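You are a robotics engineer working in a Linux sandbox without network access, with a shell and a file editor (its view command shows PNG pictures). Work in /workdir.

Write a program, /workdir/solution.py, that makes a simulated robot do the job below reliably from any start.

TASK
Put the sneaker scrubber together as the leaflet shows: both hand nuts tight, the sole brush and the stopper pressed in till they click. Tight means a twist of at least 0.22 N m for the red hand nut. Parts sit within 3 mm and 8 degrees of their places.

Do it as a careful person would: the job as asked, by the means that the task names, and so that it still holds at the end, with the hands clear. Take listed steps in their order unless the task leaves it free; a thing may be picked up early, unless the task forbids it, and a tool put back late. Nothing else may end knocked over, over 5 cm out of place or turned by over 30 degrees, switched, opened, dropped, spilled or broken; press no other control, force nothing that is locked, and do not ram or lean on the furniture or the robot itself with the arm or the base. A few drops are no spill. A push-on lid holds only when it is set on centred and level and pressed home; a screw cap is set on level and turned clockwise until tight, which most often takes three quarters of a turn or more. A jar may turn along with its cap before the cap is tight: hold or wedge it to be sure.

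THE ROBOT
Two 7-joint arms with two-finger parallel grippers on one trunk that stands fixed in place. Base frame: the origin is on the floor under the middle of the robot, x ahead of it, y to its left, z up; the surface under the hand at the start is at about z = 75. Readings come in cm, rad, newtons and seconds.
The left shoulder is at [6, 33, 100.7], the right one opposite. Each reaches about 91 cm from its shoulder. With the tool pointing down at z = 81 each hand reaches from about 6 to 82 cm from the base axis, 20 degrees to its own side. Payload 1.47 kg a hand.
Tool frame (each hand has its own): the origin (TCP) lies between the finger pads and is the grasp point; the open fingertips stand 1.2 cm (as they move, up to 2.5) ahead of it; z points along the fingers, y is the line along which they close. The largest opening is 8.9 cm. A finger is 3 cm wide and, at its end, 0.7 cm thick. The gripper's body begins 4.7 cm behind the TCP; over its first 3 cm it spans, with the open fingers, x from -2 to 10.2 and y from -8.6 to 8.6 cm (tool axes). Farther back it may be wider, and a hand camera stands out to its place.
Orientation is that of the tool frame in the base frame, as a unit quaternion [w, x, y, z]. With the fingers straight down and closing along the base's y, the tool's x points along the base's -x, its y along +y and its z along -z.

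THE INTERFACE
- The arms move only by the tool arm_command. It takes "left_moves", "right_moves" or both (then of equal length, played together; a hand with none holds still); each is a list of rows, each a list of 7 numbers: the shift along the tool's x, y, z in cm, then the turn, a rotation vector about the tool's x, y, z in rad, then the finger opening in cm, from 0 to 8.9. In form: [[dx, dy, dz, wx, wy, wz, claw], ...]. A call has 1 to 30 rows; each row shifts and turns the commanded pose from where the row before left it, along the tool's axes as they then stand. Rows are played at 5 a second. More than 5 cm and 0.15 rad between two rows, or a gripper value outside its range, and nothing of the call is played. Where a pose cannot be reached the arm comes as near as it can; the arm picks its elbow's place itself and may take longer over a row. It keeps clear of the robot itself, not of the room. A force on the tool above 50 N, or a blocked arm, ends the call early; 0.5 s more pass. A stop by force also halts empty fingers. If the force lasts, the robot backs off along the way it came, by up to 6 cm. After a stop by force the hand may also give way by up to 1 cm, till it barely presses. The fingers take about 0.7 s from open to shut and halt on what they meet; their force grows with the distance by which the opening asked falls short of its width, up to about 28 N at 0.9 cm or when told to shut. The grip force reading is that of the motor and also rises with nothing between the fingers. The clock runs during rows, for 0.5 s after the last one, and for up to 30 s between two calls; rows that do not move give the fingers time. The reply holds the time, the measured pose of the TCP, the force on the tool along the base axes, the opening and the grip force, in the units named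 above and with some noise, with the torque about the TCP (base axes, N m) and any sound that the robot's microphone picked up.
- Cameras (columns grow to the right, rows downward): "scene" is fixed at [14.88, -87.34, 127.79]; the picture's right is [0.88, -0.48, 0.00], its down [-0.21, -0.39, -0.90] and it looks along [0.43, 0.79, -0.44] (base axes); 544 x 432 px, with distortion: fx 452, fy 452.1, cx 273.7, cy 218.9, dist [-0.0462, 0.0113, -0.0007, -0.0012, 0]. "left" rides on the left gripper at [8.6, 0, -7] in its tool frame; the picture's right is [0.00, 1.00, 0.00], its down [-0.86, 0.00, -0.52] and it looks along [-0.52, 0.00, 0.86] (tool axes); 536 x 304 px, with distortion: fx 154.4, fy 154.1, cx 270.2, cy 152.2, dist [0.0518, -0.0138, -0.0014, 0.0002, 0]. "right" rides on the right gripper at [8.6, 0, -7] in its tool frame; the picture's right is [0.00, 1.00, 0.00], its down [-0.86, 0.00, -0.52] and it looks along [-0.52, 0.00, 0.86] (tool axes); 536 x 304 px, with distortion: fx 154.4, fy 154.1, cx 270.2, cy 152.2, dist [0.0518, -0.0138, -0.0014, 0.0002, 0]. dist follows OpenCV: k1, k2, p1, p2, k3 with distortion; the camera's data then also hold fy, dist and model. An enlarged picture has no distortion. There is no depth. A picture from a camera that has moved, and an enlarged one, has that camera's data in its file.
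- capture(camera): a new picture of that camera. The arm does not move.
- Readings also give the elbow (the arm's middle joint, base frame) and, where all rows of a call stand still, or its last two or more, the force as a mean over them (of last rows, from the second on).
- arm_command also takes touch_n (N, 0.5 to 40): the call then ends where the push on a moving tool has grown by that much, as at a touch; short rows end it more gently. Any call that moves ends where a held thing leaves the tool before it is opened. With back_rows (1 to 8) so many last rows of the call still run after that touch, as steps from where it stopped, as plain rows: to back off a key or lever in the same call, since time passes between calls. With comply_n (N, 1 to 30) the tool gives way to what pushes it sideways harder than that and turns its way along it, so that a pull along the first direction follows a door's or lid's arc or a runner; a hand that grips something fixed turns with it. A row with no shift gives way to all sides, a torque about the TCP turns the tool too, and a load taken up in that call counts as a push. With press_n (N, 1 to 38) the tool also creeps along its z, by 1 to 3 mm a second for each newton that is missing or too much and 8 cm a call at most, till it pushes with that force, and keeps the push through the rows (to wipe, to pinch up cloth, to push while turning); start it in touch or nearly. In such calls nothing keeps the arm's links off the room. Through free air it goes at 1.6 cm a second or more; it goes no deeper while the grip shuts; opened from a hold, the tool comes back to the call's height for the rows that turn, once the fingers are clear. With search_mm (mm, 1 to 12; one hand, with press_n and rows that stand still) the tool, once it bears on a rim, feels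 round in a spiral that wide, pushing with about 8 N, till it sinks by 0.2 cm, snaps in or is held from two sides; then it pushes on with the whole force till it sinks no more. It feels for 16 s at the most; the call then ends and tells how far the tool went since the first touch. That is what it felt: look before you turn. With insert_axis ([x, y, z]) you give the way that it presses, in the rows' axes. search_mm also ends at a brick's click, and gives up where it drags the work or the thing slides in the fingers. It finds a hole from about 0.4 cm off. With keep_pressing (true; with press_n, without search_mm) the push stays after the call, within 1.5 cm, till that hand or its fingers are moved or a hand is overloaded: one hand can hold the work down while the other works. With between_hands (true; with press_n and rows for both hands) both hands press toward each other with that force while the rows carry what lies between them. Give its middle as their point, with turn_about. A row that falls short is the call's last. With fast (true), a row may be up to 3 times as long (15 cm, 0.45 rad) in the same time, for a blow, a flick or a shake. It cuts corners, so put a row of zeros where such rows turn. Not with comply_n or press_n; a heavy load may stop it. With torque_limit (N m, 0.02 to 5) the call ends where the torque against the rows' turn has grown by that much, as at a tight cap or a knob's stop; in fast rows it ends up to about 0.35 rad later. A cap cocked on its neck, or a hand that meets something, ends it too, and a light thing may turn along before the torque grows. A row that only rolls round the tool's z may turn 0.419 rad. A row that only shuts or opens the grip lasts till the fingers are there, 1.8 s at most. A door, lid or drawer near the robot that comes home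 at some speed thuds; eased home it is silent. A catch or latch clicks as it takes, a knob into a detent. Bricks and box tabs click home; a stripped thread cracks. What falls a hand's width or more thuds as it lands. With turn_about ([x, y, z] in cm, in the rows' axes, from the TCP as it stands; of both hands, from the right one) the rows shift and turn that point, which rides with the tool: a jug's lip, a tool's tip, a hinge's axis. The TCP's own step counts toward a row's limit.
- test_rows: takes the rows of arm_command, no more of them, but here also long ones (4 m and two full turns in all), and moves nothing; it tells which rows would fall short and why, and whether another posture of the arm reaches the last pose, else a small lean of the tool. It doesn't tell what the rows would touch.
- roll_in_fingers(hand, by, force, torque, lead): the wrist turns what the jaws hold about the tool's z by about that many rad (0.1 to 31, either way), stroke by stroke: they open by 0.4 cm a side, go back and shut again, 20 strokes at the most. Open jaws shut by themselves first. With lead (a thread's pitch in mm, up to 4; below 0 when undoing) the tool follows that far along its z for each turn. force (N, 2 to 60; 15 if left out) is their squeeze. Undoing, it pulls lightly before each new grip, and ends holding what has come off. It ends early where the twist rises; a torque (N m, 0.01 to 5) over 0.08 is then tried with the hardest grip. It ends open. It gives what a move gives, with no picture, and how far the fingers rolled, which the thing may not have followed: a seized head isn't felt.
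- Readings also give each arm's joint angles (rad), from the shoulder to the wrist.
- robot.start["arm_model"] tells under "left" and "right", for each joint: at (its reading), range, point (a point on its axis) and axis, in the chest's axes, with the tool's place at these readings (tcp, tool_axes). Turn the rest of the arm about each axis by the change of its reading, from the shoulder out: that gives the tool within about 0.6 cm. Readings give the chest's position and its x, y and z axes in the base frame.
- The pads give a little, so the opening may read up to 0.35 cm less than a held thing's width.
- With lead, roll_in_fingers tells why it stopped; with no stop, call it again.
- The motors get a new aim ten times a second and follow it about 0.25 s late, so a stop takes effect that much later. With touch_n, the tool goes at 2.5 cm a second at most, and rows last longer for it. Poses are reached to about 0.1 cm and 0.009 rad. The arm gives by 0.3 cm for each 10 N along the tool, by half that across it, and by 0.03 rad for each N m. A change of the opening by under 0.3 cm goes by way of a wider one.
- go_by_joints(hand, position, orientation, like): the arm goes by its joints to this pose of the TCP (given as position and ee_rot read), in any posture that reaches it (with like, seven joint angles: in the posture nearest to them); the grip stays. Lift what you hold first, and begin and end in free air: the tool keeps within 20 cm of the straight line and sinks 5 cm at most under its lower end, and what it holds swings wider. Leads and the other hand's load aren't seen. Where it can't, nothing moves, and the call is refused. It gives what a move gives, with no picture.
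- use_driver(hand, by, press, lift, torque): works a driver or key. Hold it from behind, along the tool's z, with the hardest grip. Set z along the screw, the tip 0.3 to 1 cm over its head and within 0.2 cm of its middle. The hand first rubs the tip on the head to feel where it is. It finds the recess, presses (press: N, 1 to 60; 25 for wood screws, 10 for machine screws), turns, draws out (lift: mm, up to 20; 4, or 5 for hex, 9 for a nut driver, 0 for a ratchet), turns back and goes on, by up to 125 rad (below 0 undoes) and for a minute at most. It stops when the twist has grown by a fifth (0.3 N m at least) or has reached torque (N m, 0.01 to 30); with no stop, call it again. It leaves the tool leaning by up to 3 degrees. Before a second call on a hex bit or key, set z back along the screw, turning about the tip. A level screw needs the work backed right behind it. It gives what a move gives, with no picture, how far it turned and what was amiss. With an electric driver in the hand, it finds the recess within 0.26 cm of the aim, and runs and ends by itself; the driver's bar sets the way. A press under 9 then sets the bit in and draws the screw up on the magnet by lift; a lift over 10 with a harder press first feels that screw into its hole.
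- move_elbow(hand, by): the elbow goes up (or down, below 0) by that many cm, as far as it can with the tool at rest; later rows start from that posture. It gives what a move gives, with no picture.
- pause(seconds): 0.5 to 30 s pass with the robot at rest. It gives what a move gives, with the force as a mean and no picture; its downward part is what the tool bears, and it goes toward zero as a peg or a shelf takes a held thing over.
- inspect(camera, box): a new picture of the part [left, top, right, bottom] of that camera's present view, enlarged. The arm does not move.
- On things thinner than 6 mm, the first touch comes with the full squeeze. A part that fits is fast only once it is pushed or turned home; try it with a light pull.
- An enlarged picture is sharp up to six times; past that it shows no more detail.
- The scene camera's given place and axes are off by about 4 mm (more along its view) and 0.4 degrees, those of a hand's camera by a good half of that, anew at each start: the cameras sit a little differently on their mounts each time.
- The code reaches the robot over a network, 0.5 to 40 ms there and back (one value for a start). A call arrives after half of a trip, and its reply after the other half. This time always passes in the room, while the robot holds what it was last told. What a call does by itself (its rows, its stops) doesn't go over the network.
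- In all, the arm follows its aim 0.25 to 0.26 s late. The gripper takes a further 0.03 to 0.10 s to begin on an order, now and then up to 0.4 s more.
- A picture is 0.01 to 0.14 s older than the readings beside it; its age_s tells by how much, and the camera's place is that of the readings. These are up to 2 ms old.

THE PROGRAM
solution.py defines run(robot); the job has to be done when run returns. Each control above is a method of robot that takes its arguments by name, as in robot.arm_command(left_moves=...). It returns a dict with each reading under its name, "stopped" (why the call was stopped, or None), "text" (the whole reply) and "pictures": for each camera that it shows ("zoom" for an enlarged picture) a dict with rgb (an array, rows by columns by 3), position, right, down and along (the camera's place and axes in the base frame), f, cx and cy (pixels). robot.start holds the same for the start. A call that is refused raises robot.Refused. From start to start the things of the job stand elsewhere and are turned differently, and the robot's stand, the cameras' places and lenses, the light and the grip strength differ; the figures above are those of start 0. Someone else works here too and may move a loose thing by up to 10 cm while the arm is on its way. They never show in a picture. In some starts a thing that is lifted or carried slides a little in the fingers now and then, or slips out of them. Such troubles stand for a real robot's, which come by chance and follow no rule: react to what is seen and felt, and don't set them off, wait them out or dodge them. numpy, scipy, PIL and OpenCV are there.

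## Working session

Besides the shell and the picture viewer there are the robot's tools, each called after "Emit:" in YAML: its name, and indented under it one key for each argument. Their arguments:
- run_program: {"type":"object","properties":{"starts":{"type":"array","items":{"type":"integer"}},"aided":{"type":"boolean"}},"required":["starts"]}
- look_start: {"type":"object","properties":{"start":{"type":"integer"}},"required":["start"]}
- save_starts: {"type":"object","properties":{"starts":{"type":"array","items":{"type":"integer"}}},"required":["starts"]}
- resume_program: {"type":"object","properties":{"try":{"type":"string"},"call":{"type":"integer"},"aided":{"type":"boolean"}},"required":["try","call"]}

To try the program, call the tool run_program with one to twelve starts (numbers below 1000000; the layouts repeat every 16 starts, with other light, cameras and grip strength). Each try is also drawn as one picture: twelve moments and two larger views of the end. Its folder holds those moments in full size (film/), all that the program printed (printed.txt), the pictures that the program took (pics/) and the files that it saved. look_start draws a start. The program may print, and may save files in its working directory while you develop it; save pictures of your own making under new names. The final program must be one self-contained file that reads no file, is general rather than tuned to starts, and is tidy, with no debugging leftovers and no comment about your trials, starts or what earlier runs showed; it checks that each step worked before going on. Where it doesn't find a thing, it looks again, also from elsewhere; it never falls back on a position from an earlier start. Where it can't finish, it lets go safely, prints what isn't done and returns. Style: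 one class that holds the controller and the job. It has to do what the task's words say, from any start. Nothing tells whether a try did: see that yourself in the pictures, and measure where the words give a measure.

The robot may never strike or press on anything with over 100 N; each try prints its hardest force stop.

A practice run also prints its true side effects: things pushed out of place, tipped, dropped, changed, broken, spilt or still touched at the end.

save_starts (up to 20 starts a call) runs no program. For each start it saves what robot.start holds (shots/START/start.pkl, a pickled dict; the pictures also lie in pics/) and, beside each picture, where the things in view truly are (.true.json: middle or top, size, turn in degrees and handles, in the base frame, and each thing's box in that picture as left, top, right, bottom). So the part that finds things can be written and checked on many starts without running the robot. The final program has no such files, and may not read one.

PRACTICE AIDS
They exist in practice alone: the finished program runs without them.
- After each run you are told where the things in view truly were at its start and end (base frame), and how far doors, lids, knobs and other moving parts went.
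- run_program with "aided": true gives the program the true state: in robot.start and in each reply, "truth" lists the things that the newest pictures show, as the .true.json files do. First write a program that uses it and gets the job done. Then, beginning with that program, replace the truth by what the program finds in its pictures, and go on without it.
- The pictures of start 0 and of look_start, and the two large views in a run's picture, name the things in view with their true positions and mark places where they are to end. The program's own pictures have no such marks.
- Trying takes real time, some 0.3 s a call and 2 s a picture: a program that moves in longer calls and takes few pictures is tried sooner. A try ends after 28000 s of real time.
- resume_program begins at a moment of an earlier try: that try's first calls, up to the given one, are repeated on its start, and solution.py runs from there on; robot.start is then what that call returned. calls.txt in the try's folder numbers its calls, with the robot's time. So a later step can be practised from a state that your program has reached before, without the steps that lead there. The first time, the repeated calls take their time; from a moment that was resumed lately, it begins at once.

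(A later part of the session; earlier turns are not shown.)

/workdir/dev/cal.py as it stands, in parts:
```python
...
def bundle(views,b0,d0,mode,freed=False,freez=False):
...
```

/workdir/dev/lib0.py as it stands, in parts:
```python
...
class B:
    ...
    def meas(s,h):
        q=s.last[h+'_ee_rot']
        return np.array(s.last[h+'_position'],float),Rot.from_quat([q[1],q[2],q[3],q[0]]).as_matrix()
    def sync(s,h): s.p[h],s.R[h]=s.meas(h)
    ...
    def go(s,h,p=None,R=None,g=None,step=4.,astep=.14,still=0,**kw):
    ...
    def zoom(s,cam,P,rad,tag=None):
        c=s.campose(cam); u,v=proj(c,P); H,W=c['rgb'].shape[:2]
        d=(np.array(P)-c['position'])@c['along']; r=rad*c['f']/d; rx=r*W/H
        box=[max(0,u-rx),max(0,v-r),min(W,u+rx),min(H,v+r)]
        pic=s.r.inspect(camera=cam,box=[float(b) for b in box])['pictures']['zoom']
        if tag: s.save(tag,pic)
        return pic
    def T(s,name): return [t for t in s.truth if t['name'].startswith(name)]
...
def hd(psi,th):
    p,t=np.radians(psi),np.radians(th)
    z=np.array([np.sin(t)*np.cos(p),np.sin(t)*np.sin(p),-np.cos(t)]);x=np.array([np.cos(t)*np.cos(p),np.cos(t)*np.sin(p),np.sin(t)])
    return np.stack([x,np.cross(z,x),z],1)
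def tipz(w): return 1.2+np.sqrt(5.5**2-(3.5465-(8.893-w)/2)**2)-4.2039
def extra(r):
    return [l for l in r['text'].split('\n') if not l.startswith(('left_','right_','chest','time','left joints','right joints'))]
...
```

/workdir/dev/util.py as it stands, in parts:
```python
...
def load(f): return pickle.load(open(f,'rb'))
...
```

View /workdir/m1.png

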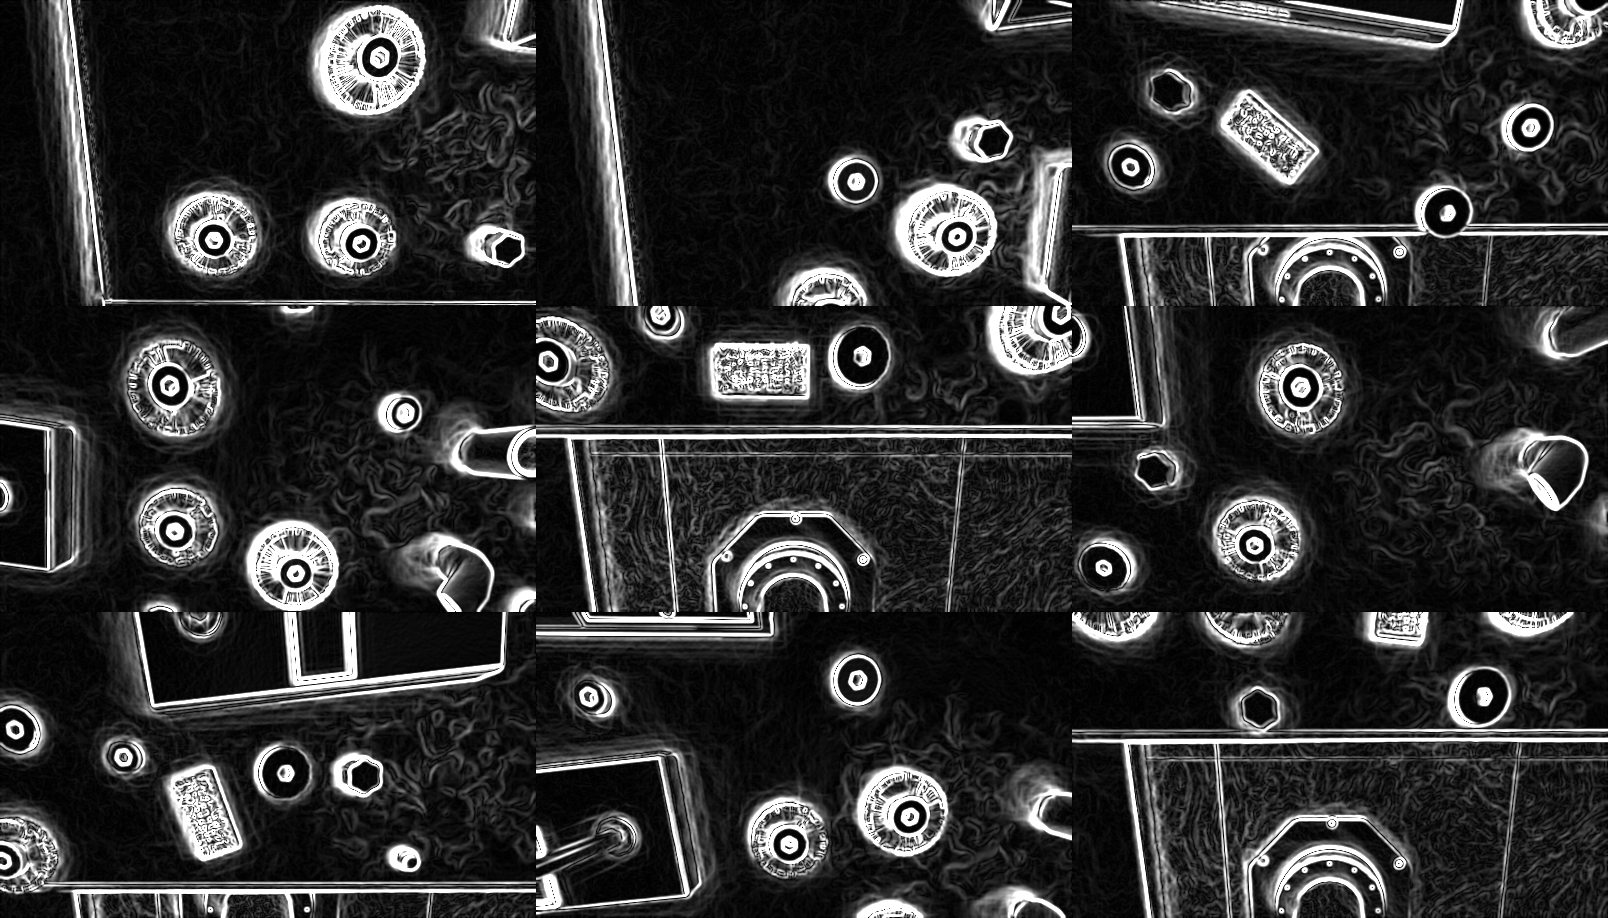

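```bash
cd /workdir && ls . dev runs && cat dev/lib0.py dev/util.py dev/kin.py
```

```text
.:
dev
lay.py
lst.py
m1.png
m2.png
mont.py
pics
runs
shots
solution.py
start0
t.py

dev:
cal.py
e1.py
e2.py
e3.py
e4.py
e5.py
kin.py
lib0.py
util.py

runs:
002_start2
003_start2
004_start2
005_start2
006_start0
006_start10
006_start11
006_start12
006_start14
006_start15
006_start4
006_start7
007_start0
007_start7
008_start2
import numpy as np, cv2, pickle
from scipy.spatial.transform import Rotation as Rot
def ori(yaw=0., tilt=0.):
    return (Rot.from_euler('z',yaw,degrees=True)*Rot.from_euler('y',180-tilt,degrees=True)).as_matrix()
class B:
    def __init__(s,robot):
        s.r=robot; s.last=robot.start; s.p={}; s.R={}; s.g={}
        for h in('left','right'):
            s.sync(h); s.g[h]=min(8.9,s.last[h+'_gripper_width'])
        s.truth=robot.start.get('truth'); s.n=0
    def meas(s,h):
        q=s.last[h+'_ee_rot']
        return np.array(s.last[h+'_position'],float),Rot.from_quat([q[1],q[2],q[3],q[0]]).as_matrix()
    def sync(s,h): s.p[h],s.R[h]=s.meas(h)
    def rows(s,h,p,R,g,step=4.,astep=.14):
        p0,R0=s.p[h],s.R[h]
        rv=Rot.from_matrix(R0.T@R).as_rotvec()
        n=max(1,int(np.ceil(np.linalg.norm(p-p0)/step)),int(np.ceil(np.linalg.norm(rv)/astep)))
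        out=[]
        for i in range(n):
            Ri=R0@Rot.from_rotvec(rv*i/n).as_matrix()
            out.append([*map(float,Ri.T@(p-p0)/n),*map(float,rv/n),float(g)])
        return out
    def go(s,h,p=None,R=None,g=None,step=4.,astep=.14,still=0,**kw):
        p=s.p[h] if p is None else np.array(p,float); R=s.R[h] if R is None else R; g=s.g[h] if g is None else g
        rows=s.rows(h,p,R,g,step,astep)+[[0,0,0,0,0,0,float(g)]]*still
        s.p[h],s.R[h],s.g[h]=p,R,g
        for i in range(0,len(rows),30):
            s.last=s.r.arm_command(**{h+'_moves':rows[i:i+30]},**kw)
            if s.last['stopped']:
                print('STOP',s.last['stopped']); s.sync(h); break
        return s.last
    def show(s,h,tag=''):
        p,R=s.meas(h); L=s.last
        print(tag,h,'t',L['time'],'p',p,'err',np.round(p-s.p[h],2),'rerr',np.round(Rot.from_matrix(R@s.R[h].T).as_rotvec(degrees=True),2),'F',L[h+'_force'],'T',L[h+'_ft_torque'],'w',L[h+'_gripper_width'],L[h+'_finger_force'],{k:v for k,v in L.items() if not k.startswith(('left_','right_','chest')) and k not in('text','time','pictures','truth','arm_model')})
    def save(s,tag,pic,h=None):
        d=dict(pic); d['pose']={k:s.meas(k) for k in('left','right')}; d['w']={k:s.last[k+'_gripper_width'] for k in('left','right')}
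        pickle.dump(d,open(f'{tag}.pkl','wb')); cv2.imwrite(f'{tag}.png',pic['rgb'][...,::-1])
    def cap(s,cam,tag=None):
        pic=s.r.capture(camera=cam)['pictures'][cam]
        if tag: s.save(tag,pic)
        return pic
    def campose(s,cam):
        c=dict(s.r.start['pictures'][cam])
        if cam!='scene':
            p,R=s.meas(cam)
            c.update(position=p+R@[8.56,0,-7.01],right=R@[0,1,0],down=R@[-.8564,0,-.5164],along=R@[-.5164,0,.8564])
        return c
    def zoom(s,cam,P,rad,tag=None):
        c=s.campose(cam); u,v=proj(c,P); H,W=c['rgb'].shape[:2]
        d=(np.array(P)-c['position'])@c['along']; r=rad*c['f']/d; rx=r*W/H
        box=[max(0,u-rx),max(0,v-r),min(W,u+rx),min(H,v+r)]
        pic=s.r.inspect(camera=cam,box=[float(b) for b in box])['pictures']['zoom']
        if tag: s.save(tag,pic)
        return pic
    def T(s,name): return [t for t in s.truth if t['name'].startswith(name)]
def proj(c,P):
    d=np.asarray(P,float)-c['position']; z=d@c['along']; x=d@c['right']/z; y=d@c['down']/z
    if 'dist' in c:
        k1,k2,p1,p2,k3=c['dist']; r=x*x+y*y; m=1+k1*r+k2*r*r+k3*r**3
        x,y=x*m+2*p1*x*y+p2*(r+2*x*x),y*m+p1*(r+2*y*y)+2*p2*x*y
    return np.stack([c['cx']+c['f']*x,c['cy']+c.get('fy',c['f'])*y],-1)
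def ray(c,uv):
    uv=np.asarray(uv,float); x=(uv[...,0]-c['cx'])/c['f']; y=(uv[...,1]-c['cy'])/c.get('fy',c['f'])
    if 'dist' in c:
        k1,k2,p1,p2,k3=c['dist']; x0,y0=x,y
        for _ in range(20):
            r=x*x+y*y; m=1+k1*r+k2*r*r+k3*r**3
            x,y=(x0-2*p1*x*y-p2*(r+2*x*x))/m,(y0-p1*(r+2*y*y)-2*p2*x*y)/m
    return x[...,None]*c['right']+y[...,None]*c['down']+c['along']
def onplane(c,uv,z):
    d=ray(c,uv); return c['position']+d*((z-c['position'][2])/d[...,2])[...,None]
def hd(psi,th):
    p,t=np.radians(psi),np.radians(th)
    z=np.array([np.sin(t)*np.cos(p),np.sin(t)*np.sin(p),-np.cos(t)]);x=np.array([np.cos(t)*np.cos(p),np.cos(t)*np.sin(p),np.sin(t)])
    return np.stack([x,np.cross(z,x),z],1)
def tipz(w): return 1.2+np.sqrt(5.5**2-(3.5465-(8.893-w)/2)**2)-4.2039
def extra(r):
    return [l for l in r['text'].split('\n') if not l.startswith(('left_','right_','chest','time','left joints','right joints'))]
def roll(b,h,a):
    n=int(np.ceil(abs(a)/.4))
    b.last=b.r.arm_command(**{h+'_moves':[[0,0,0,0,0,a/n,b.g[h]]]*n}); b.R[h]=b.R[h]@Rot.from_rotvec([0,0,a]).as_matrix()
def flip(b,h): roll(b,h,-b.last[h+'_joint angles'][6]*(-1 if False else 1)*SG)
SG=1
import sys,pickle,numpy as np,cv2
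sys.path.insert(0,'/workdir/dev')
from lib0 import *
np.set_printoptions(precision=3,suppress=True,linewidth=160)
def load(f): return pickle.load(open(f,'rb'))
def rect(c,o,ex,ey,xr,yr,s,grid=1,gain=1.):
    xs=np.arange(xr[0],xr[1],1/s);ys=np.arange(yr[0],yr[1],1/s)
    P=np.asarray(o,float)+xs[None,:,None]*np.asarray(ex,float)+ys[:,None,None]*np.asarray(ey,float)
    uv=proj(c,P).astype(np.float32)
    im=cv2.remap(c['rgb'][...,::-1].copy(),uv[...,0],uv[...,1],cv2.INTER_CUBIC)
    im=np.clip(im*gain,0,255).astype(np.uint8)
    if grid:
        ov=im.copy()
        for x in np.arange(np.ceil(xr[0]/grid)*grid,xr[1],grid):
            u=int(round((x-xr[0])*s)); cv2.line(ov,(u,0),(u,im.shape[0]),(0,255,255)); cv2.putText(im,f'{x:g}',(u+1,10),0,.38,(0,0,255));cv2.putText(ov,f'{x:g}',(u+1,10),0,.38,(0,0,255))
        for y in np.arange(np.ceil(yr[0]/grid)*grid,yr[1],grid):
            v=int(round((y-yr[0])*s)); cv2.line(ov,(0,v),(im.shape[1],v),(0,255,255)); cv2.putText(im,f'{y:g}',(0,v-2),0,.38,(0,0,255));cv2.putText(ov,f'{y:g}',(0,v-2),0,.38,(0,0,255))
        im=cv2.addWeighted(im,.75,ov,.25,0)
    return im
def tile(ims,cols):
    h=max(i.shape[0] for i in ims);w=max(i.shape[1] for i in ims)
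    W=np.zeros((h*((len(ims)+cols-1)//cols),w*cols,3),np.uint8)
    for k,i in enumerate(ims):
        if i.ndim==2: i=np.dstack([i]*3)
        W[h*(k//cols):h*(k//cols)+i.shape[0],w*(k%cols):w*(k%cols)+i.shape[1]]=i
    return W
from dev.util import *
def fk(m,q):
    R=np.eye(3);t=np.array([0,0,100.7]);ax=[];pt=[]
    for a,p,d in zip(np.array(m['axis']),np.array(m['point']),np.array(q)-m['at']):
        ax.append(R@a);pt.append(R@p+t)
        r=Rot.from_rotvec(a*d).as_matrix(); t=t+R@(p-r@p); R=R@r
    return R@m['tcp']+t,R@np.array(m['tool_axes']).T,np.array(ax),np.array(pt)
def follow(m,q,p1,R1,n=60,k=0,q0=None,W=np.ones(7)):
    q=np.array(q,float);p0,R0,_,_=fk(m,q);rv=Rot.from_matrix(R0.T@R1).as_rotvec()
    for i in list(range(1,n+1))+[n]*3:
        p,R,ax,pt=fk(m,q);J=np.vstack([np.cross(ax,p-pt).T/100,ax.T])
        e=np.r_[(p0+(p1-p0)*i/n-p)/100,Rot.from_matrix(R0@Rot.from_rotvec(rv*i/n).as_matrix()@R.T).as_rotvec()]
        Ji=W[:,None]*np.linalg.pinv(J*W);q+=Ji@e
        if k: q+=k*(np.eye(7)-Ji@J)@(q0-q)
    return q
```

```bash
cd /workdir && cat dev/cal.py dev/e4.py dev/e5.py lay.py
```

```text
from dev.util import *
from scipy.optimize import least_squares
from scipy.ndimage import gaussian_filter1d
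M0=np.array([[0,1,0],[-.8562,0,-.5166],[-.5166,0,.8562]]).T; T0=np.array([8.55,0,-7.0])
def cam(c,h,m,mode):
    if mode=='tcp': p,R=c['pose'][h]
    else:
        Rc=np.stack([c['right'],c['down'],c['along']],1); R=Rc@M0.T; p=c['position']-R@T0
    Rc=R@Rot.from_rotvec(m[3:]).as_matrix()@M0
    return dict(c,position=p+R@(T0+m[:3]),right=Rc[:,0],down=Rc[:,1],along=Rc[:,2])
def rectpts(cx,cy,a,b,n,sides=(0,1,2,3)):
    P=[];N=[]
    for k in sides:
        nx,ny=[(1,0),(-1,0),(0,-1),(0,1)][k]
        for t in np.linspace(-.85,.85,n): P.append([cx+(nx or t)*a,cy+(ny or t)*b,0]);N.append([nx,ny,0])
    return np.array(P,float),np.array(N,float)
def model(d,eye):
    pa,pb,fy,fa,fb,ft,sy,sr=d
    P1,N1=rectpts(0,0,pa,pb,16);P1[:,2]=80
    P2,N2=rectpts(0,fy,fa+ft,fb+ft,10,(0,1,2));P3,N3=rectpts(0,fy,fa,fb,10);N3=-N3
    Pf=np.vstack([P2,P3]);Nf=np.vstack([N2,N3]);Pf[:,2]=np.where(((eye-Pf)*Nf).sum(1)>0,80,80.6)
    a=np.linspace(0,2*np.pi,16,endpoint=False);N4=np.stack([np.cos(a),np.sin(a),0*a],1);P4=N4*sr+[0,sy,80.65]
    return np.vstack([P1,Pf,P4]),np.vstack([-N1,Nf,N4])
def world(b,P,vec=False): return P@Rot.from_euler('z',b[2]).as_matrix().T+(0 if vec else np.array([b[0],b[1],0]))
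def pts(c,b,d):
    eye=(c['position']-[b[0],b[1],0])@Rot.from_euler('z',b[2]).as_matrix()
    P,N=model(d,eye);return world(b,P),world(b,N,True)
def search(c,P,N,rng):
    uv=proj(c,P);t=proj(c,P+.01*np.cross(N,[0,0,1]))-uv;n=np.stack([-t[:,1],t[:,0]],1);n/=np.linalg.norm(n,axis=1)[:,None]
    n*=np.sign(((proj(c,P+.01*N)-uv)*n).sum(1))[:,None]
    s=np.arange(-rng-2,rng+2.01,.25);Q=(uv[:,None]+s[None,:,None]*n[:,None]).astype(np.float32)
    im=cv2.GaussianBlur(c['rgb'][...,0].astype(np.float32),(0,0),.7)
    v=cv2.remap(im,Q[...,0]+OFF,Q[...,1]+OFF,cv2.INTER_LINEAR,borderValue=float('nan'))
    g=gaussian_filter1d(v,2,axis=1,order=1)[:,7:-7]*4;s=s[7:-7];ok=np.isfinite(g).all(1);g=np.nan_to_num(g)
    k=g[:,1:-1].argmax(1)+1;i=np.arange(len(k));a,b,cc=g[i,k-1],g[i,k],g[i,k+1]
    o=s[k]+.25*np.clip((a-cc)/(2*(a-2*b+cc)-1e-9),-1,1)
    return uv+o[:,None]*n,n,ok&(b>4)
OFF=0
def bundle(views,b0,d0,mode,freed=False,freez=False):
    x=np.r_[b0,np.zeros(12),d0]
    H={'left':slice(3,9),'right':slice(9,15)}
    for rng in (12,6,2.5,2):
        obs=[]
        for h,c in views:
            cc=cam(c,h,x[H[h]],mode);obs.append(search(cc,*pts(cc,x[:3],x[15:]),rng))
        def res(x,split=False):
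            r=[]
            for (h,c),(q,n,ok) in zip(views,obs):
                cc=cam(c,h,x[H[h]],mode);r.append(((proj(cc,pts(cc,x[:3],x[15:])[0])-q)*n).sum(1)[ok])
            if split: return r
            return np.concatenate(r+[x[3:15]*np.tile([1,1,1,30,30,30],2)*.3,(x[15:]-d0)*(.1 if freed else 1e3)])
        x=least_squares(res,x,loss='soft_l1',f_scale=.4).x
    return x,[round(float(np.median(abs(r))),2) for r in res(x,True)]
if __name__=='__main__':
  for r,s in (('007',0),('007',7),('006',4),('006',11),('006',12)):
    T=load(f'runs/{r}_start{s}/truth.pkl')[0];b0=[*T['centre'][:2],np.radians(T['yaw'])]
    for h in (('left','right') if r=='007' else ('right',)):
      views=[(h,load(f'runs/{r}_start{s}/cal_{h}{i}.pkl')) for i in range(4)]
      for mode in ('tcp','cam'):
        x,e=bundle(views,b0,np.array([14.2,6.1,1.6,2.05,4.05,.3,-4.6,.62]),mode,True)
        m=x[3:9] if h=='left' else x[9:15]
        print(s,h[0],mode,(x[:3]-b0)*[1,1,57.3],m*[1,1,1,57.3,57.3,57.3],np.round(x[15:],2),e)
np.set_printoptions(precision=2,suppress=True)
import sys
def run(robot):
    b=B(robot); log=open('log.txt','w')
    pickle.dump(b.truth,open('truth.pkl','wb'))
    t=b.T('scrubber')[0]; C=np.array([*t['centre'][:2],0]); Z=np.array([0,0,1.]); CAM=np.array([8.55,0,-7])
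    J=[]
    def home(h,s):
        t=b.last['time']
        b.last=robot.go_by_joints(hand=h,position=[37,31*s,111],orientation=[0,1,0,0],like=[-.3,-.6,.3,2.1,.15,1.55,0]); b.p[h]=np.array([37,31*s,111.]); b.R[h]=hd(0,0)
        print('home',h,round(b.last['time']-t,1),b.last[h+'_joint angles'],b.last[h+'_position'],extra(b.last),file=log)
    def go(h,p,R,g=None,**k):
        b.go(h,p,R,g,**k); e=extra(b.last)
        if e: print(h,p,e,file=log); b.sync(h)
        J.append((h,*b.meas(h),b.last[h+'_joint angles']))
    for h,s in(('left',1),('right',-1)):
        go(h,[*b.p[h][:2],111],None); home(h,s)
    for h,s,ys in(('left',1,[30]),('right',-1,[-32,-2])):
        R=hd(0,15)
        for k,y in enumerate(ys):
            for x in (38,56,74)[::(-1)**k]:
                R=hd(np.degrees(np.arctan2(y-33*s,x-6))*0,15)
                go(h,np.array([x,y,117])-R@CAM,R,8.9,still=3)
                b.save(f'sv_{x}_{y}',robot.inspect(camera=h,box=[170,52,370,165])['pictures']['zoom'])
                if x==56: b.cap(h,f'wide_{y}')
        az=np.degrees(np.arctan2(C[1]-33*s,C[0]-6))
        for i,(ps,th,off) in enumerate(((az,15,[-4,0,122]),(az-55,20,[-5,0,109]),(az,45,[-3,0,111]),(az+55,20,[-5,0,109]))):
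            R=hd(ps,th); go(h,C+off-R@CAM,R,8.9,still=5); b.zoom(h,C+80*Z,10,f'cal_{h}{i}')
        R=hd(0,20); go(h,[45,25*s,108],R,4,still=3); b.zoom(h,b.p[h]+R@[0,0,1],3,f'fin_{h}4')
        go(h,[45,25*s,108],R,8,still=3); b.zoom(h,b.p[h]+R@[0,0,1],3.6,f'fin_{h}8')
        home(h,s)
    b.zoom('scene',C+[22,0,89],17,'leaflet')
    pickle.dump(J,open('J.pkl','wb'))
np.set_printoptions(precision=2,suppress=True)
def run(robot):
    b=B(robot); h='right'; log=open('log.txt','w')
    b.last=robot.go_by_joints(hand=h,position=[37,-31,111],orientation=[0,1,0,0],like=[-.3,-.6,.3,2.1,.15,1.55,0]); b.p[h]=np.array([37,-31,111.]); b.R[h]=hd(0,0)
    t=b.T('scrubber')[0]; C=np.array([*t['centre'][:2],0]); BY=t['yaw']; y=np.radians(t['yaw']); ex=np.array([np.cos(y),np.sin(y),0]); ey=np.array([-np.sin(y),np.cos(y),0]); Z=np.array([0,0,1.])
    def st(tag,loc):
        p,R=b.meas(h); L=b.last; print(tag,L['time'],p+R@loc,'F',L.get(h+'_mean force',L[h+'_force']),L[h+'_ft_torque'],'w',L[h+'_gripper_width'],[e[:250] for e in extra(L)],file=log,flush=True)
    def at(P,R,loc,g=None,**k): return b.go(h,np.array(P,float)-R@loc,R,g,**k)
    t=min(b.T('red'),key=lambda t:t['centre'][1]); P=np.array([*t['centre'][:2],75])
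    # lobes are at 15+60k deg
    ps=-15+60; R=hd(ps,0); loc=np.array([0,0,tipz(3)+.9])
    at(P+24*Z,R,loc,5.5); at(P+4*Z,R,loc,still=2); b.zoom('scene',P+Z,2.5,'n0'); at(P,R,loc,step=.5,still=2); b.go(h,g=0,still=1); st('grip',loc)
    at(P+23*Z,R,loc,still=2); b.zoom('scene',P+24*Z,2.5,'n1'); b.zoom(h,P+24*Z,2.5,'n2'); S=C+9.3*ex
    at(S+97*Z,R,loc,step=2,still=3); st('over',loc)
    at(S+93*Z,R,loc,step=.15,touch_n=3); st('touch',loc); b.zoom('scene',S+95*Z,3,'n3')
    b.last=robot.arm_command(right_moves=[[0]*7]*3,press_n=8,search_mm=4); b.sync(h); st('search',loc); b.zoom('scene',S+95*Z,3,'n4')
    for i in range(4):
        b.last=robot.arm_command(right_moves=[[0,0,0,0,0,.26,0]]*3,press_n=5); b.sync(h); st('turn',loc)
    b.go(h,g=5);roll(b,h,-np.pi);b.go(h,g=0);st('regrip',loc)
    for i in range(4):
        b.last=robot.roll_in_fingers(hand=h,by=6.28,lead=1.25,torque=.35); b.sync(h); st('roll',loc); b.zoom('scene',S+95*Z,3,f'n5{i}')
import json,glob,pickle,sys,cv2,numpy as np
col={'black':(30,30,30),'blue':(255,80,0),'green':(0,160,0),'orange':(0,128,255),'red':(0,0,220),'scrubber':(140,140,0),'steel':(150,150,150),'white':(255,255,255),'yellow':(0,220,240)}
def truth(s):
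    th={}
    for f in glob.glob(f'shots/{s}/pics/*.true.json'):
        for t in json.load(open(f))['things']:
            th[(t['name'],tuple(t['centre']))]=t
    return list(th.values())
if __name__=='__main__':
  W=np.full((4*280,4*440,3),200,np.uint8)
  for s in range(16):
    im=W[280*(s//4):280*(s//4+1),440*(s%4):440*(s%4+1)]
    P=lambda x,y:(int(220-y*4),int(280-(x-25)*4))
    T=truth(s)
    for t in T:
        c=col.get(t['name'].split()[0],(255,0,255))
        x,y,_=t['centre']
        if t['size'][0]==t['size'][1]: cv2.circle(im,P(x,y),int(t['size'][0]*2),c,-1)
        else:
            a=np.radians(t['yaw']);R=np.array([[np.cos(a),-np.sin(a)],[np.sin(a),np.cos(a)]])
            pts=[P(*(np.array([x,y])+R@np.array([i*t['size'][0]/2,j*t['size'][1]/2]))) for i,j in((1,1),(1,-1),(-1,-1),(-1,1))]
            cv2.fillPoly(im,[np.array(pts)],c)
        if t['name']=='scrubber base': print(s,len(T),t['centre'],t['yaw'],set(u['tilt'] for u in T), json.load(open(f'shots/{s}/pics/000_scene.json'))['position'], json.load(open(f'shots/{s}/pics/000_left.json'))['f'])
    cv2.putText(im,str(s),(5,20),0,.7,(0,0,0),2);cv2.rectangle(im,(0,0),(439,279),(0,0,0))
    for x in (40,60,80): cv2.putText(im,str(x),(410,P(x,0)[1]),0,.4,(0,0,0),1)
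  cv2.imwrite('m1.png',W)
```

```bash
cd /workdir && python3 lay.py && ls start0/pics shots/0/pics runs/007_start0 runs/007_start0/film && python3 -c "
import pickle
s=pickle.load(open('shots/0/start.pkl','rb'));print(s['arm_model'])
import json;print(json.load(open('shots/0/pics/000_scene.true.json'))['things'][:3])"
```

```text
0 16 [69.9, -5.7, 85.0] -95.0 {0} [14.88, -87.34, 127.79] 154.4
1 16 [67.6, -1.1, 85.0] -84.0 {0} [17.77, -83.46, 128.68] 154.4
2 16 [66.3, -7.2, 85.0] -93.0 {0} [4.99, -77.65, 111.09] 154.4
3 16 [64.4, -3.0, 85.0] -94.0 {0} [37.19, -95.04, 124.7] 154.4
4 16 [55.0, 1.1, 85.0] -98.0 {0} [13.81, -85.13, 126.55] 154.4
5 16 [59.8, -6.3, 85.0] -90.0 {0} [14.68, -86.39, 127.06] 154.4
6 16 [51.1, -5.8, 85.0] -89.0 {0} [9.43, -95.85, 111.08] 154.4
7 16 [48.5, -9.2, 85.0] -88.0 {0} [4.39, -90.54, 108.73] 154.4
8 16 [54.1, -3.8, 85.0] -88.0 {0} [23.21, -91.65, 116.47] 154.4
9 16 [61.0, -6.0, 85.0] -90.0 {0} [-10.17, -105.77, 142.45] 154.4
10 16 [67.7, -5.7, 85.0] 92.0 {0} [-0.52, -81.31, 117.63] 154.4
11 16 [66.0, -1.0, 85.0] -90.0 {0} [-1.95, -108.3, 137.82] 154.4
12 16 [49.6, -6.7, 85.0] 96.0 {0} [-1.96, -81.81, 132.65] 154.4
13 16 [64.5, -5.7, 85.0] -94.0 {0} [21.08, -95.46, 114.03] 154.4
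14 16 [66.6, -7.5, 85.0] -90.0 {0} [-0.03, -118.55, 136.28] 154.4
15 16 [51.0, -6.0, 85.0] -90.0 {0} [26.74, -91.32, 113.99] 154.4
runs/007_start0:
J.pkl
cal_left0.pkl
cal_left0.png
cal_left1.pkl
cal_left1.png
cal_left2.pkl
cal_left2.png
cal_left3.pkl
cal_left3.png
cal_right0.pkl
cal_right0.png
cal_right1.pkl
cal_right1.png
cal_right2.pkl
cal_right2.png
cal_right3.pkl
cal_right3.png
calls.txt
film
film.png
fin_left4.pkl
fin_left4.png
fin_left8.pkl
fin_left8.png
fin_right4.pkl
fin_right4.png
fin_right8.pkl
fin_right8.png
leaflet.pkl
leaflet.png
log.txt
pics
printed.txt
solution.py
sv_38_-2.pkl
sv_38_-2.png
sv_38_-32.pkl
sv_38_-32.png
sv_38_30.pkl
sv_38_30.png
sv_56_-2.pkl
sv_56_-2.png
sv_56_-32.pkl
sv_56_-32.png
sv_56_30.pkl
sv_56_30.png
sv_74_-2.pkl
sv_74_-2.png
sv_74_-32.pkl
sv_74_-32.png
sv_74_30.pkl
sv_74_30.png
truth.pkl
wide_-2.pkl
wide_-2.png
wide_-32.pkl
wide_-32.png
wide_30.pkl
wide_30.png

runs/007_start0/film:
00_0s.png
01_5s.png
02_11s.png
03_19s.png
04_25s.png
05_31s.png
06_38s.png
07_45s.png
08_50s.png
09_56s.png
10_62s.png
11_65s.png

shots/0/pics:
000_left.json
000_left.png
000_left.true.json
000_right.json
000_right.png
000_right.true.json
000_scene.json
000_scene.png
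000_scene.true.json

start0/pics:
000_left.json
000_left.png
000_right.json
000_right.png
000_scene.json
000_scene.png
{'left': {'at': [-0.94492, -0.40282, 0.74176, 2.1965, 0.28222, 1.26135, 2.80893], 'range': [[-3.05433, 3.05433], [-2.02458, 2.05949], [-3.05433, 3.05433], [-0.05236, 3.15905], [-3.05433, 3.05433], [-1.65806, 3.10669], [-3.05433, 3.05433]], 'point': [[6.0, 33.0, 0.0], [6.0, 33.0, 0.0], [-0.73, 23.69, 26.95], [4.23, 24.5, 28.47], [37.91, 33.85, 25.13], [37.91, 33.85, 25.13], [45.1, 36.32, 15.43]], 'axis': [[0.0, 0.0, -1.0], [-0.8104, 0.5858, 0.0], [0.2297, 0.3178, -0.9199], [-0.2334, 0.9356, 0.2649], [-0.9004, -0.3109, 0.3045], [-0.3265, 0.9452, -0.0004], [-0.0002, 0.0003, 1.0]], 'slides': [False, False, False, False, False, False, False], 'tcp': [45.1, 36.32, 0.45], 'tool_axes': [[-1.0, 0.0002, -0.0002], [0.0002, 1.0, -0.0003], [0.0002, -0.0003, -1.0]]}, 'right': {'at': [0.47176, -0.06353, 0.07191, 1.87553, 0.00471, 1.32942, -2.59897], 'range': [[-3.05433, 3.05433], [-2.02458, 2.05949], [-3.05433, 3.05433], [-0.05236, 3.15905], [-3.05433, 3.05433], [-1.65806, 3.10669], [-3.05433, 3.05433]], 'point': [[6.0, -33.0, 0.0], [6.0, -33.0, 0.0], [4.34, -33.85, 29.24], [8.83, -31.13, 29.57], [38.88, -12.98, 28.91], [38.88, -12.98, 28.91], [45.39, -9.06, 19.21]], 'axis': [[0.0, 0.0, 1.0], [-0.4544, 0.8908, 0.0], [-0.0566, -0.0289, 0.998], [-0.5172, 0.8559, -0.0046], [0.8316, 0.5012, -0.2391], [-0.5162, 0.8565, 0.0], [-0.0001, -0.0001, -1.0]], 'slides': [False, False, False, False, False, False, False], 'tcp': [45.38, -9.06, 4.23], 'tool_axes': [[-1.0, 0.0003, 0.0001], [0.0003, 1.0, -0.0001], [-0.0001, -0.0001, -1.0]]}}
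[{'name': 'scrubber base', 'centre': [69.9, -5.7, 85.0], 'size': [29.0, 13.0, 20.0], 'yaw': -95.0, 'tilt': 0, 'foot_top_z': [75.0, 95.0], 'box': [265, 143, 367, 264]}, {'name': 'orange splash ring', 'centre': [42.6, -16.0, 75.5], 'size': [4.8, 4.8, 1.0], 'yaw': 163.0, 'tilt': 0, 'foot_top_z': [75.0, 76.0], 'box': [212, 273, 237, 291]}, {'name': 'orange splash ring', 'centre': [76.4, 18.5, 75.5], 'size': [4.8, 4.8, 1.0], 'yaw': -110.0, 'tilt': 0, 'foot_top_z': [75.0, 76.0], 'box': [276, 188, 293, 195]}]
```

View /workdir/m1.png

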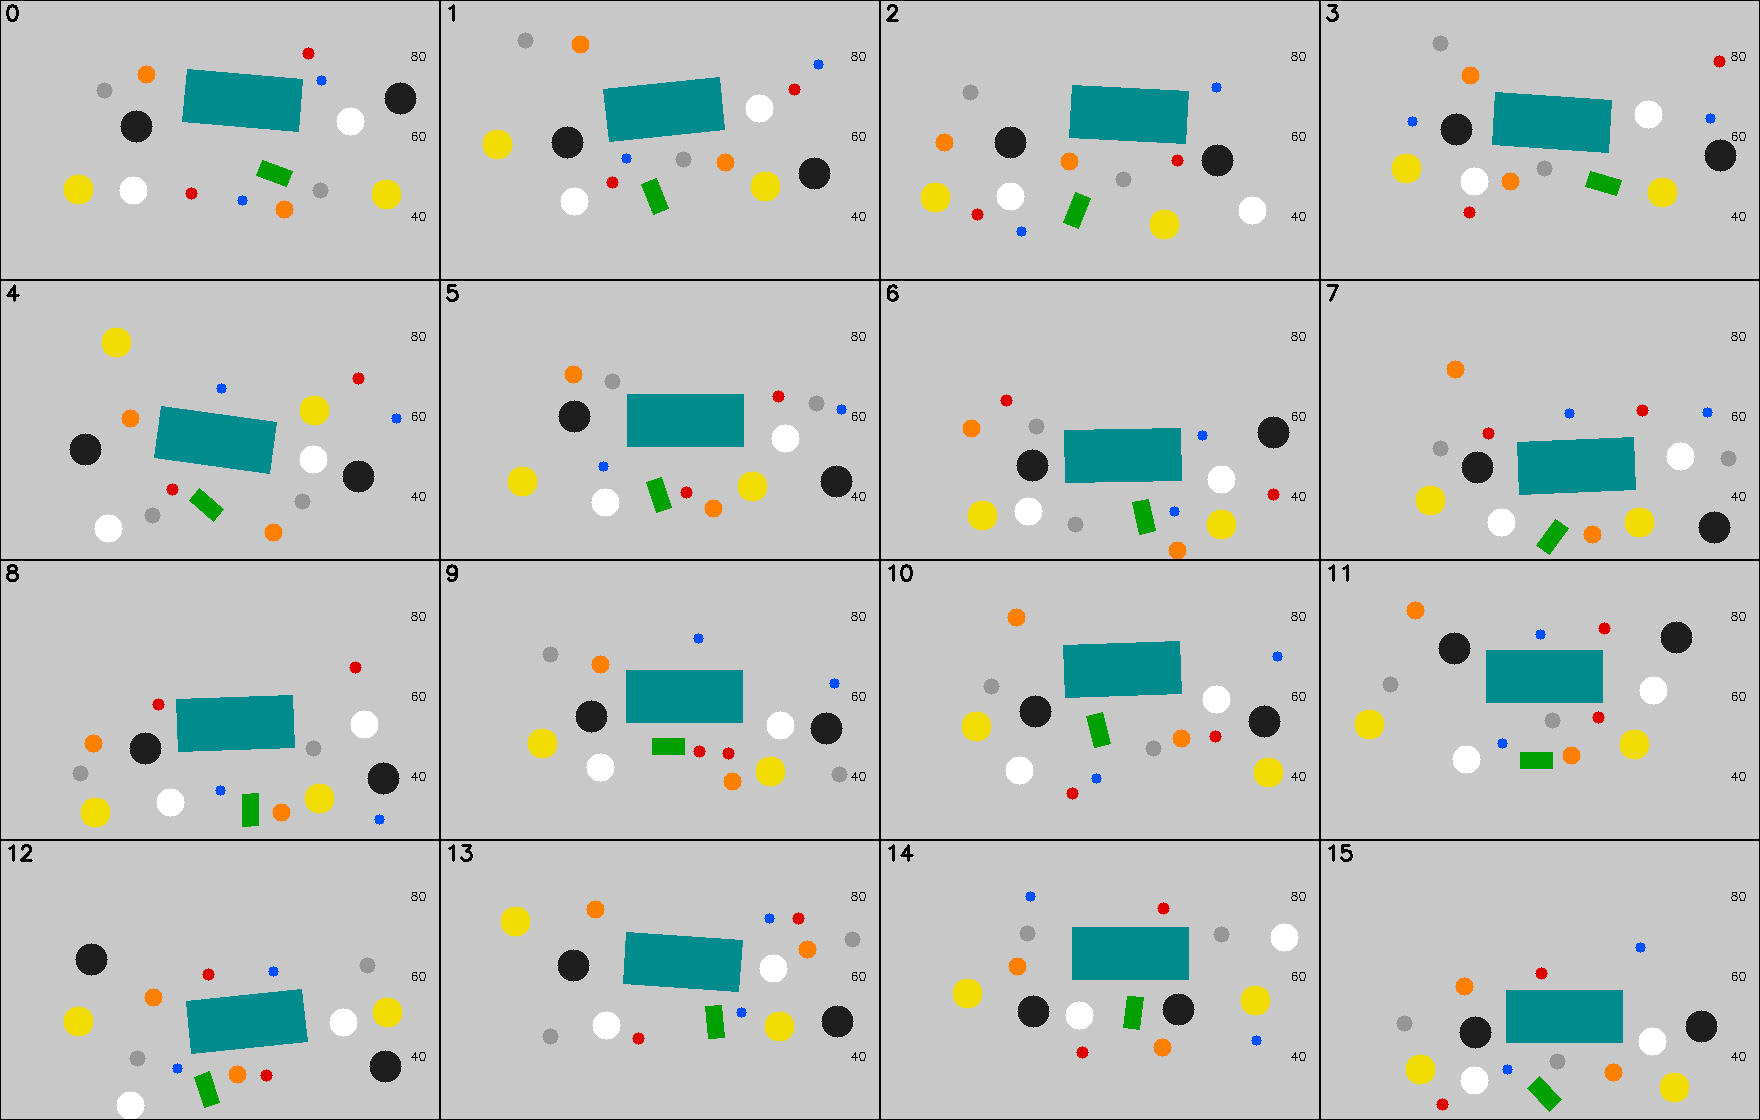

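View /workdir/start0/pics/000_scene.png

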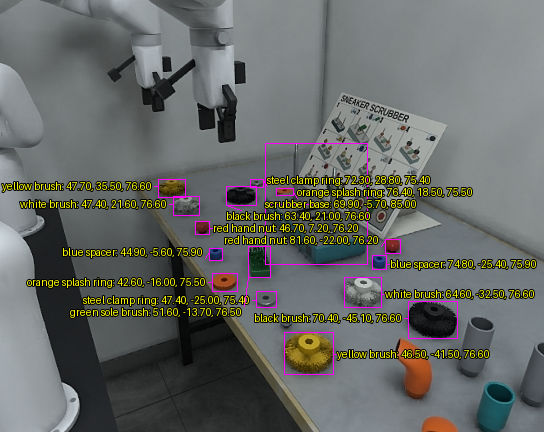

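```bash
cd /workdir && sed -e '1d' -e '/^if __name__/,$d' dev/cal.py > dev/cal_inc.py && cat > dev/e6.py <<'EOF'
np.set_printoptions(precision=2,suppress=True)
def run(robot):
    b=B(robot); h='right'; s=-1; log=open('log.txt','w'); Z=np.array([0,0,1.]); CAM=T0
    pickle.dump(b.truth,open('truth.pkl','wb'))
    def home():
        b.last=robot.go_by_joints(hand=h,position=[37,-31,111],orientation=[0,1,0,0],like=[-.3,-.6,.3,2.1,.15,1.55,0]); b.p[h]=np.array([37,-31,111.]); b.R[h]=hd(0,0)
    b.go(h,[*b.p[h][:2],111]); home()
    t=b.T('scrubber')[0]; C=np.array([*t['centre'][:2],0]); views=[]
    az=np.degrees(np.arctan2(C[1]-33*s,C[0]-6))
    for i,(ps,th,off) in enumerate(((az,15,[-4,0,122]),(az-55,20,[-5,0,109]),(az,45,[-3,0,111]),(az+55,20,[-5,0,109]))):
        R=hd(ps,th); b.go(h,C+off-R@CAM,R,8.9,still=5)
        if extra(b.last): b.sync(h)
        c=dict(b.zoom(h,C+80*Z,10,f'cal_{h}{i}')); c['pose']={h:b.meas(h)}; views.append((h,c))
    x,e=bundle(views,[*C[:2],np.radians(t['yaw'])],np.array([14.1,6.1,1.4,2.05,4.05,.3,-4.7,.67]),'tcp')
    pickle.dump(x,open('x.pkl','wb')); print(x,e,file=log)
    C=np.array([*x[:2],0]); y=x[2]; ex=np.array([np.cos(y),np.sin(y),0]); S=C+9.3*ex
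    def st(tag,loc,ref=0):
        p,R=b.meas(h); L=b.last; print(tag,L['time'],p+R@loc-ref,'F',L.get(h+'_mean force',L[h+'_force']),L[h+'_ft_torque'],'w',L[h+'_gripper_width'],[e[:120] for e in extra(L) if not e.startswith('stops so')],file=log,flush=True)
    def at(P,R,loc,g=None,**k): return b.go(h,np.array(P,float)-R@loc,R,g,**k)
    for name,w,floor,H,seat in (('orange',4.8,.15,1,82.5),('black',3.4,2.15,3.2,81.4),('yellow',3.4,2.15,3.2,84.6),('blue',2.8,.3,1.8,87.8),('white',3.4,2.15,3.2,89.6),('steel',4,.12,.8,92.8),('red',3.4,.9,2.4,94.4)):
        home()
        t=min(b.T(name),key=lambda t:t['centre'][1]); P=np.array([*t['centre'][:2],75]); th=45 if name!='red' else 25
        ps=np.degrees(np.arctan2(P[1]+33,P[0]-6)); R=hd(ps,th); loc=np.array([-1.5,0,tipz(w)])-floor*R[2]
        if name=='red': loc=loc+R.T@(.7*np.array([np.cos(np.radians(ps)),np.sin(np.radians(ps)),0]))
        at(P+23*Z,R,loc,w+2.2,still=4); b.zoom(h,P+H*Z,6,name+'0')
        at(P+4*Z,R,loc,still=4); st(name+' low',loc,P); b.zoom(h,P+H*Z,3.3,name+'1')
        at(P,R,loc,step=.4,still=3,touch_n=4); st('down',loc,P)
        b.go(h,g=0,still=2); st('grip',loc,P); p,Rm=b.meas(h); loc=Rm.T@(P-p); loc[1]=0; b.zoom(h,P+H*Z,3,name+'2')
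        at(P+23*Z,R,loc,step=3)
        p2=np.degrees(np.arctan2(S[1]+33,S[0]-6)); p2+=(ps+np.degrees(y)-t['yaw']-p2+30)%60-30; R=hd(p2,th)
        at(S+98*Z,R,loc,step=3);at(S+95.7*Z,R,loc,step=.5,still=4); st('over',loc,S); b.zoom(h,S+(95.7+H)*Z,3,name+'3'); b.zoom(h,C+80*Z,14,name+'4')
        at(S+max(seat-.3,91.5)*Z,R,loc,step=.2,touch_n=5,still=3); st('in',loc,S)
        for z in np.arange(89.5,seat,-2):
            at(S+z*Z,R,loc,step=.4,touch_n=8,still=3); st('slide',loc,S)
        if seat<92: at(S+(seat-.3)*Z,R,loc,step=.3,touch_n=6,still=3); st('seat',loc,S)
        b.zoom('scene',S+90*Z,11,name+'5')
        if name=='red': break
        b.go(h,g=w+1.5); st('open',loc,S); b.zoom(h,S+(seat+H)*Z,3,name+'6')
        at(S+99*Z,R,loc,step=2,still=3); b.zoom(h,C+80*Z,14,name+'7')
EOF
cat dev/lib0.py dev/cal_inc.py dev/e6.py > solution.py
```

```text
(no output)
```

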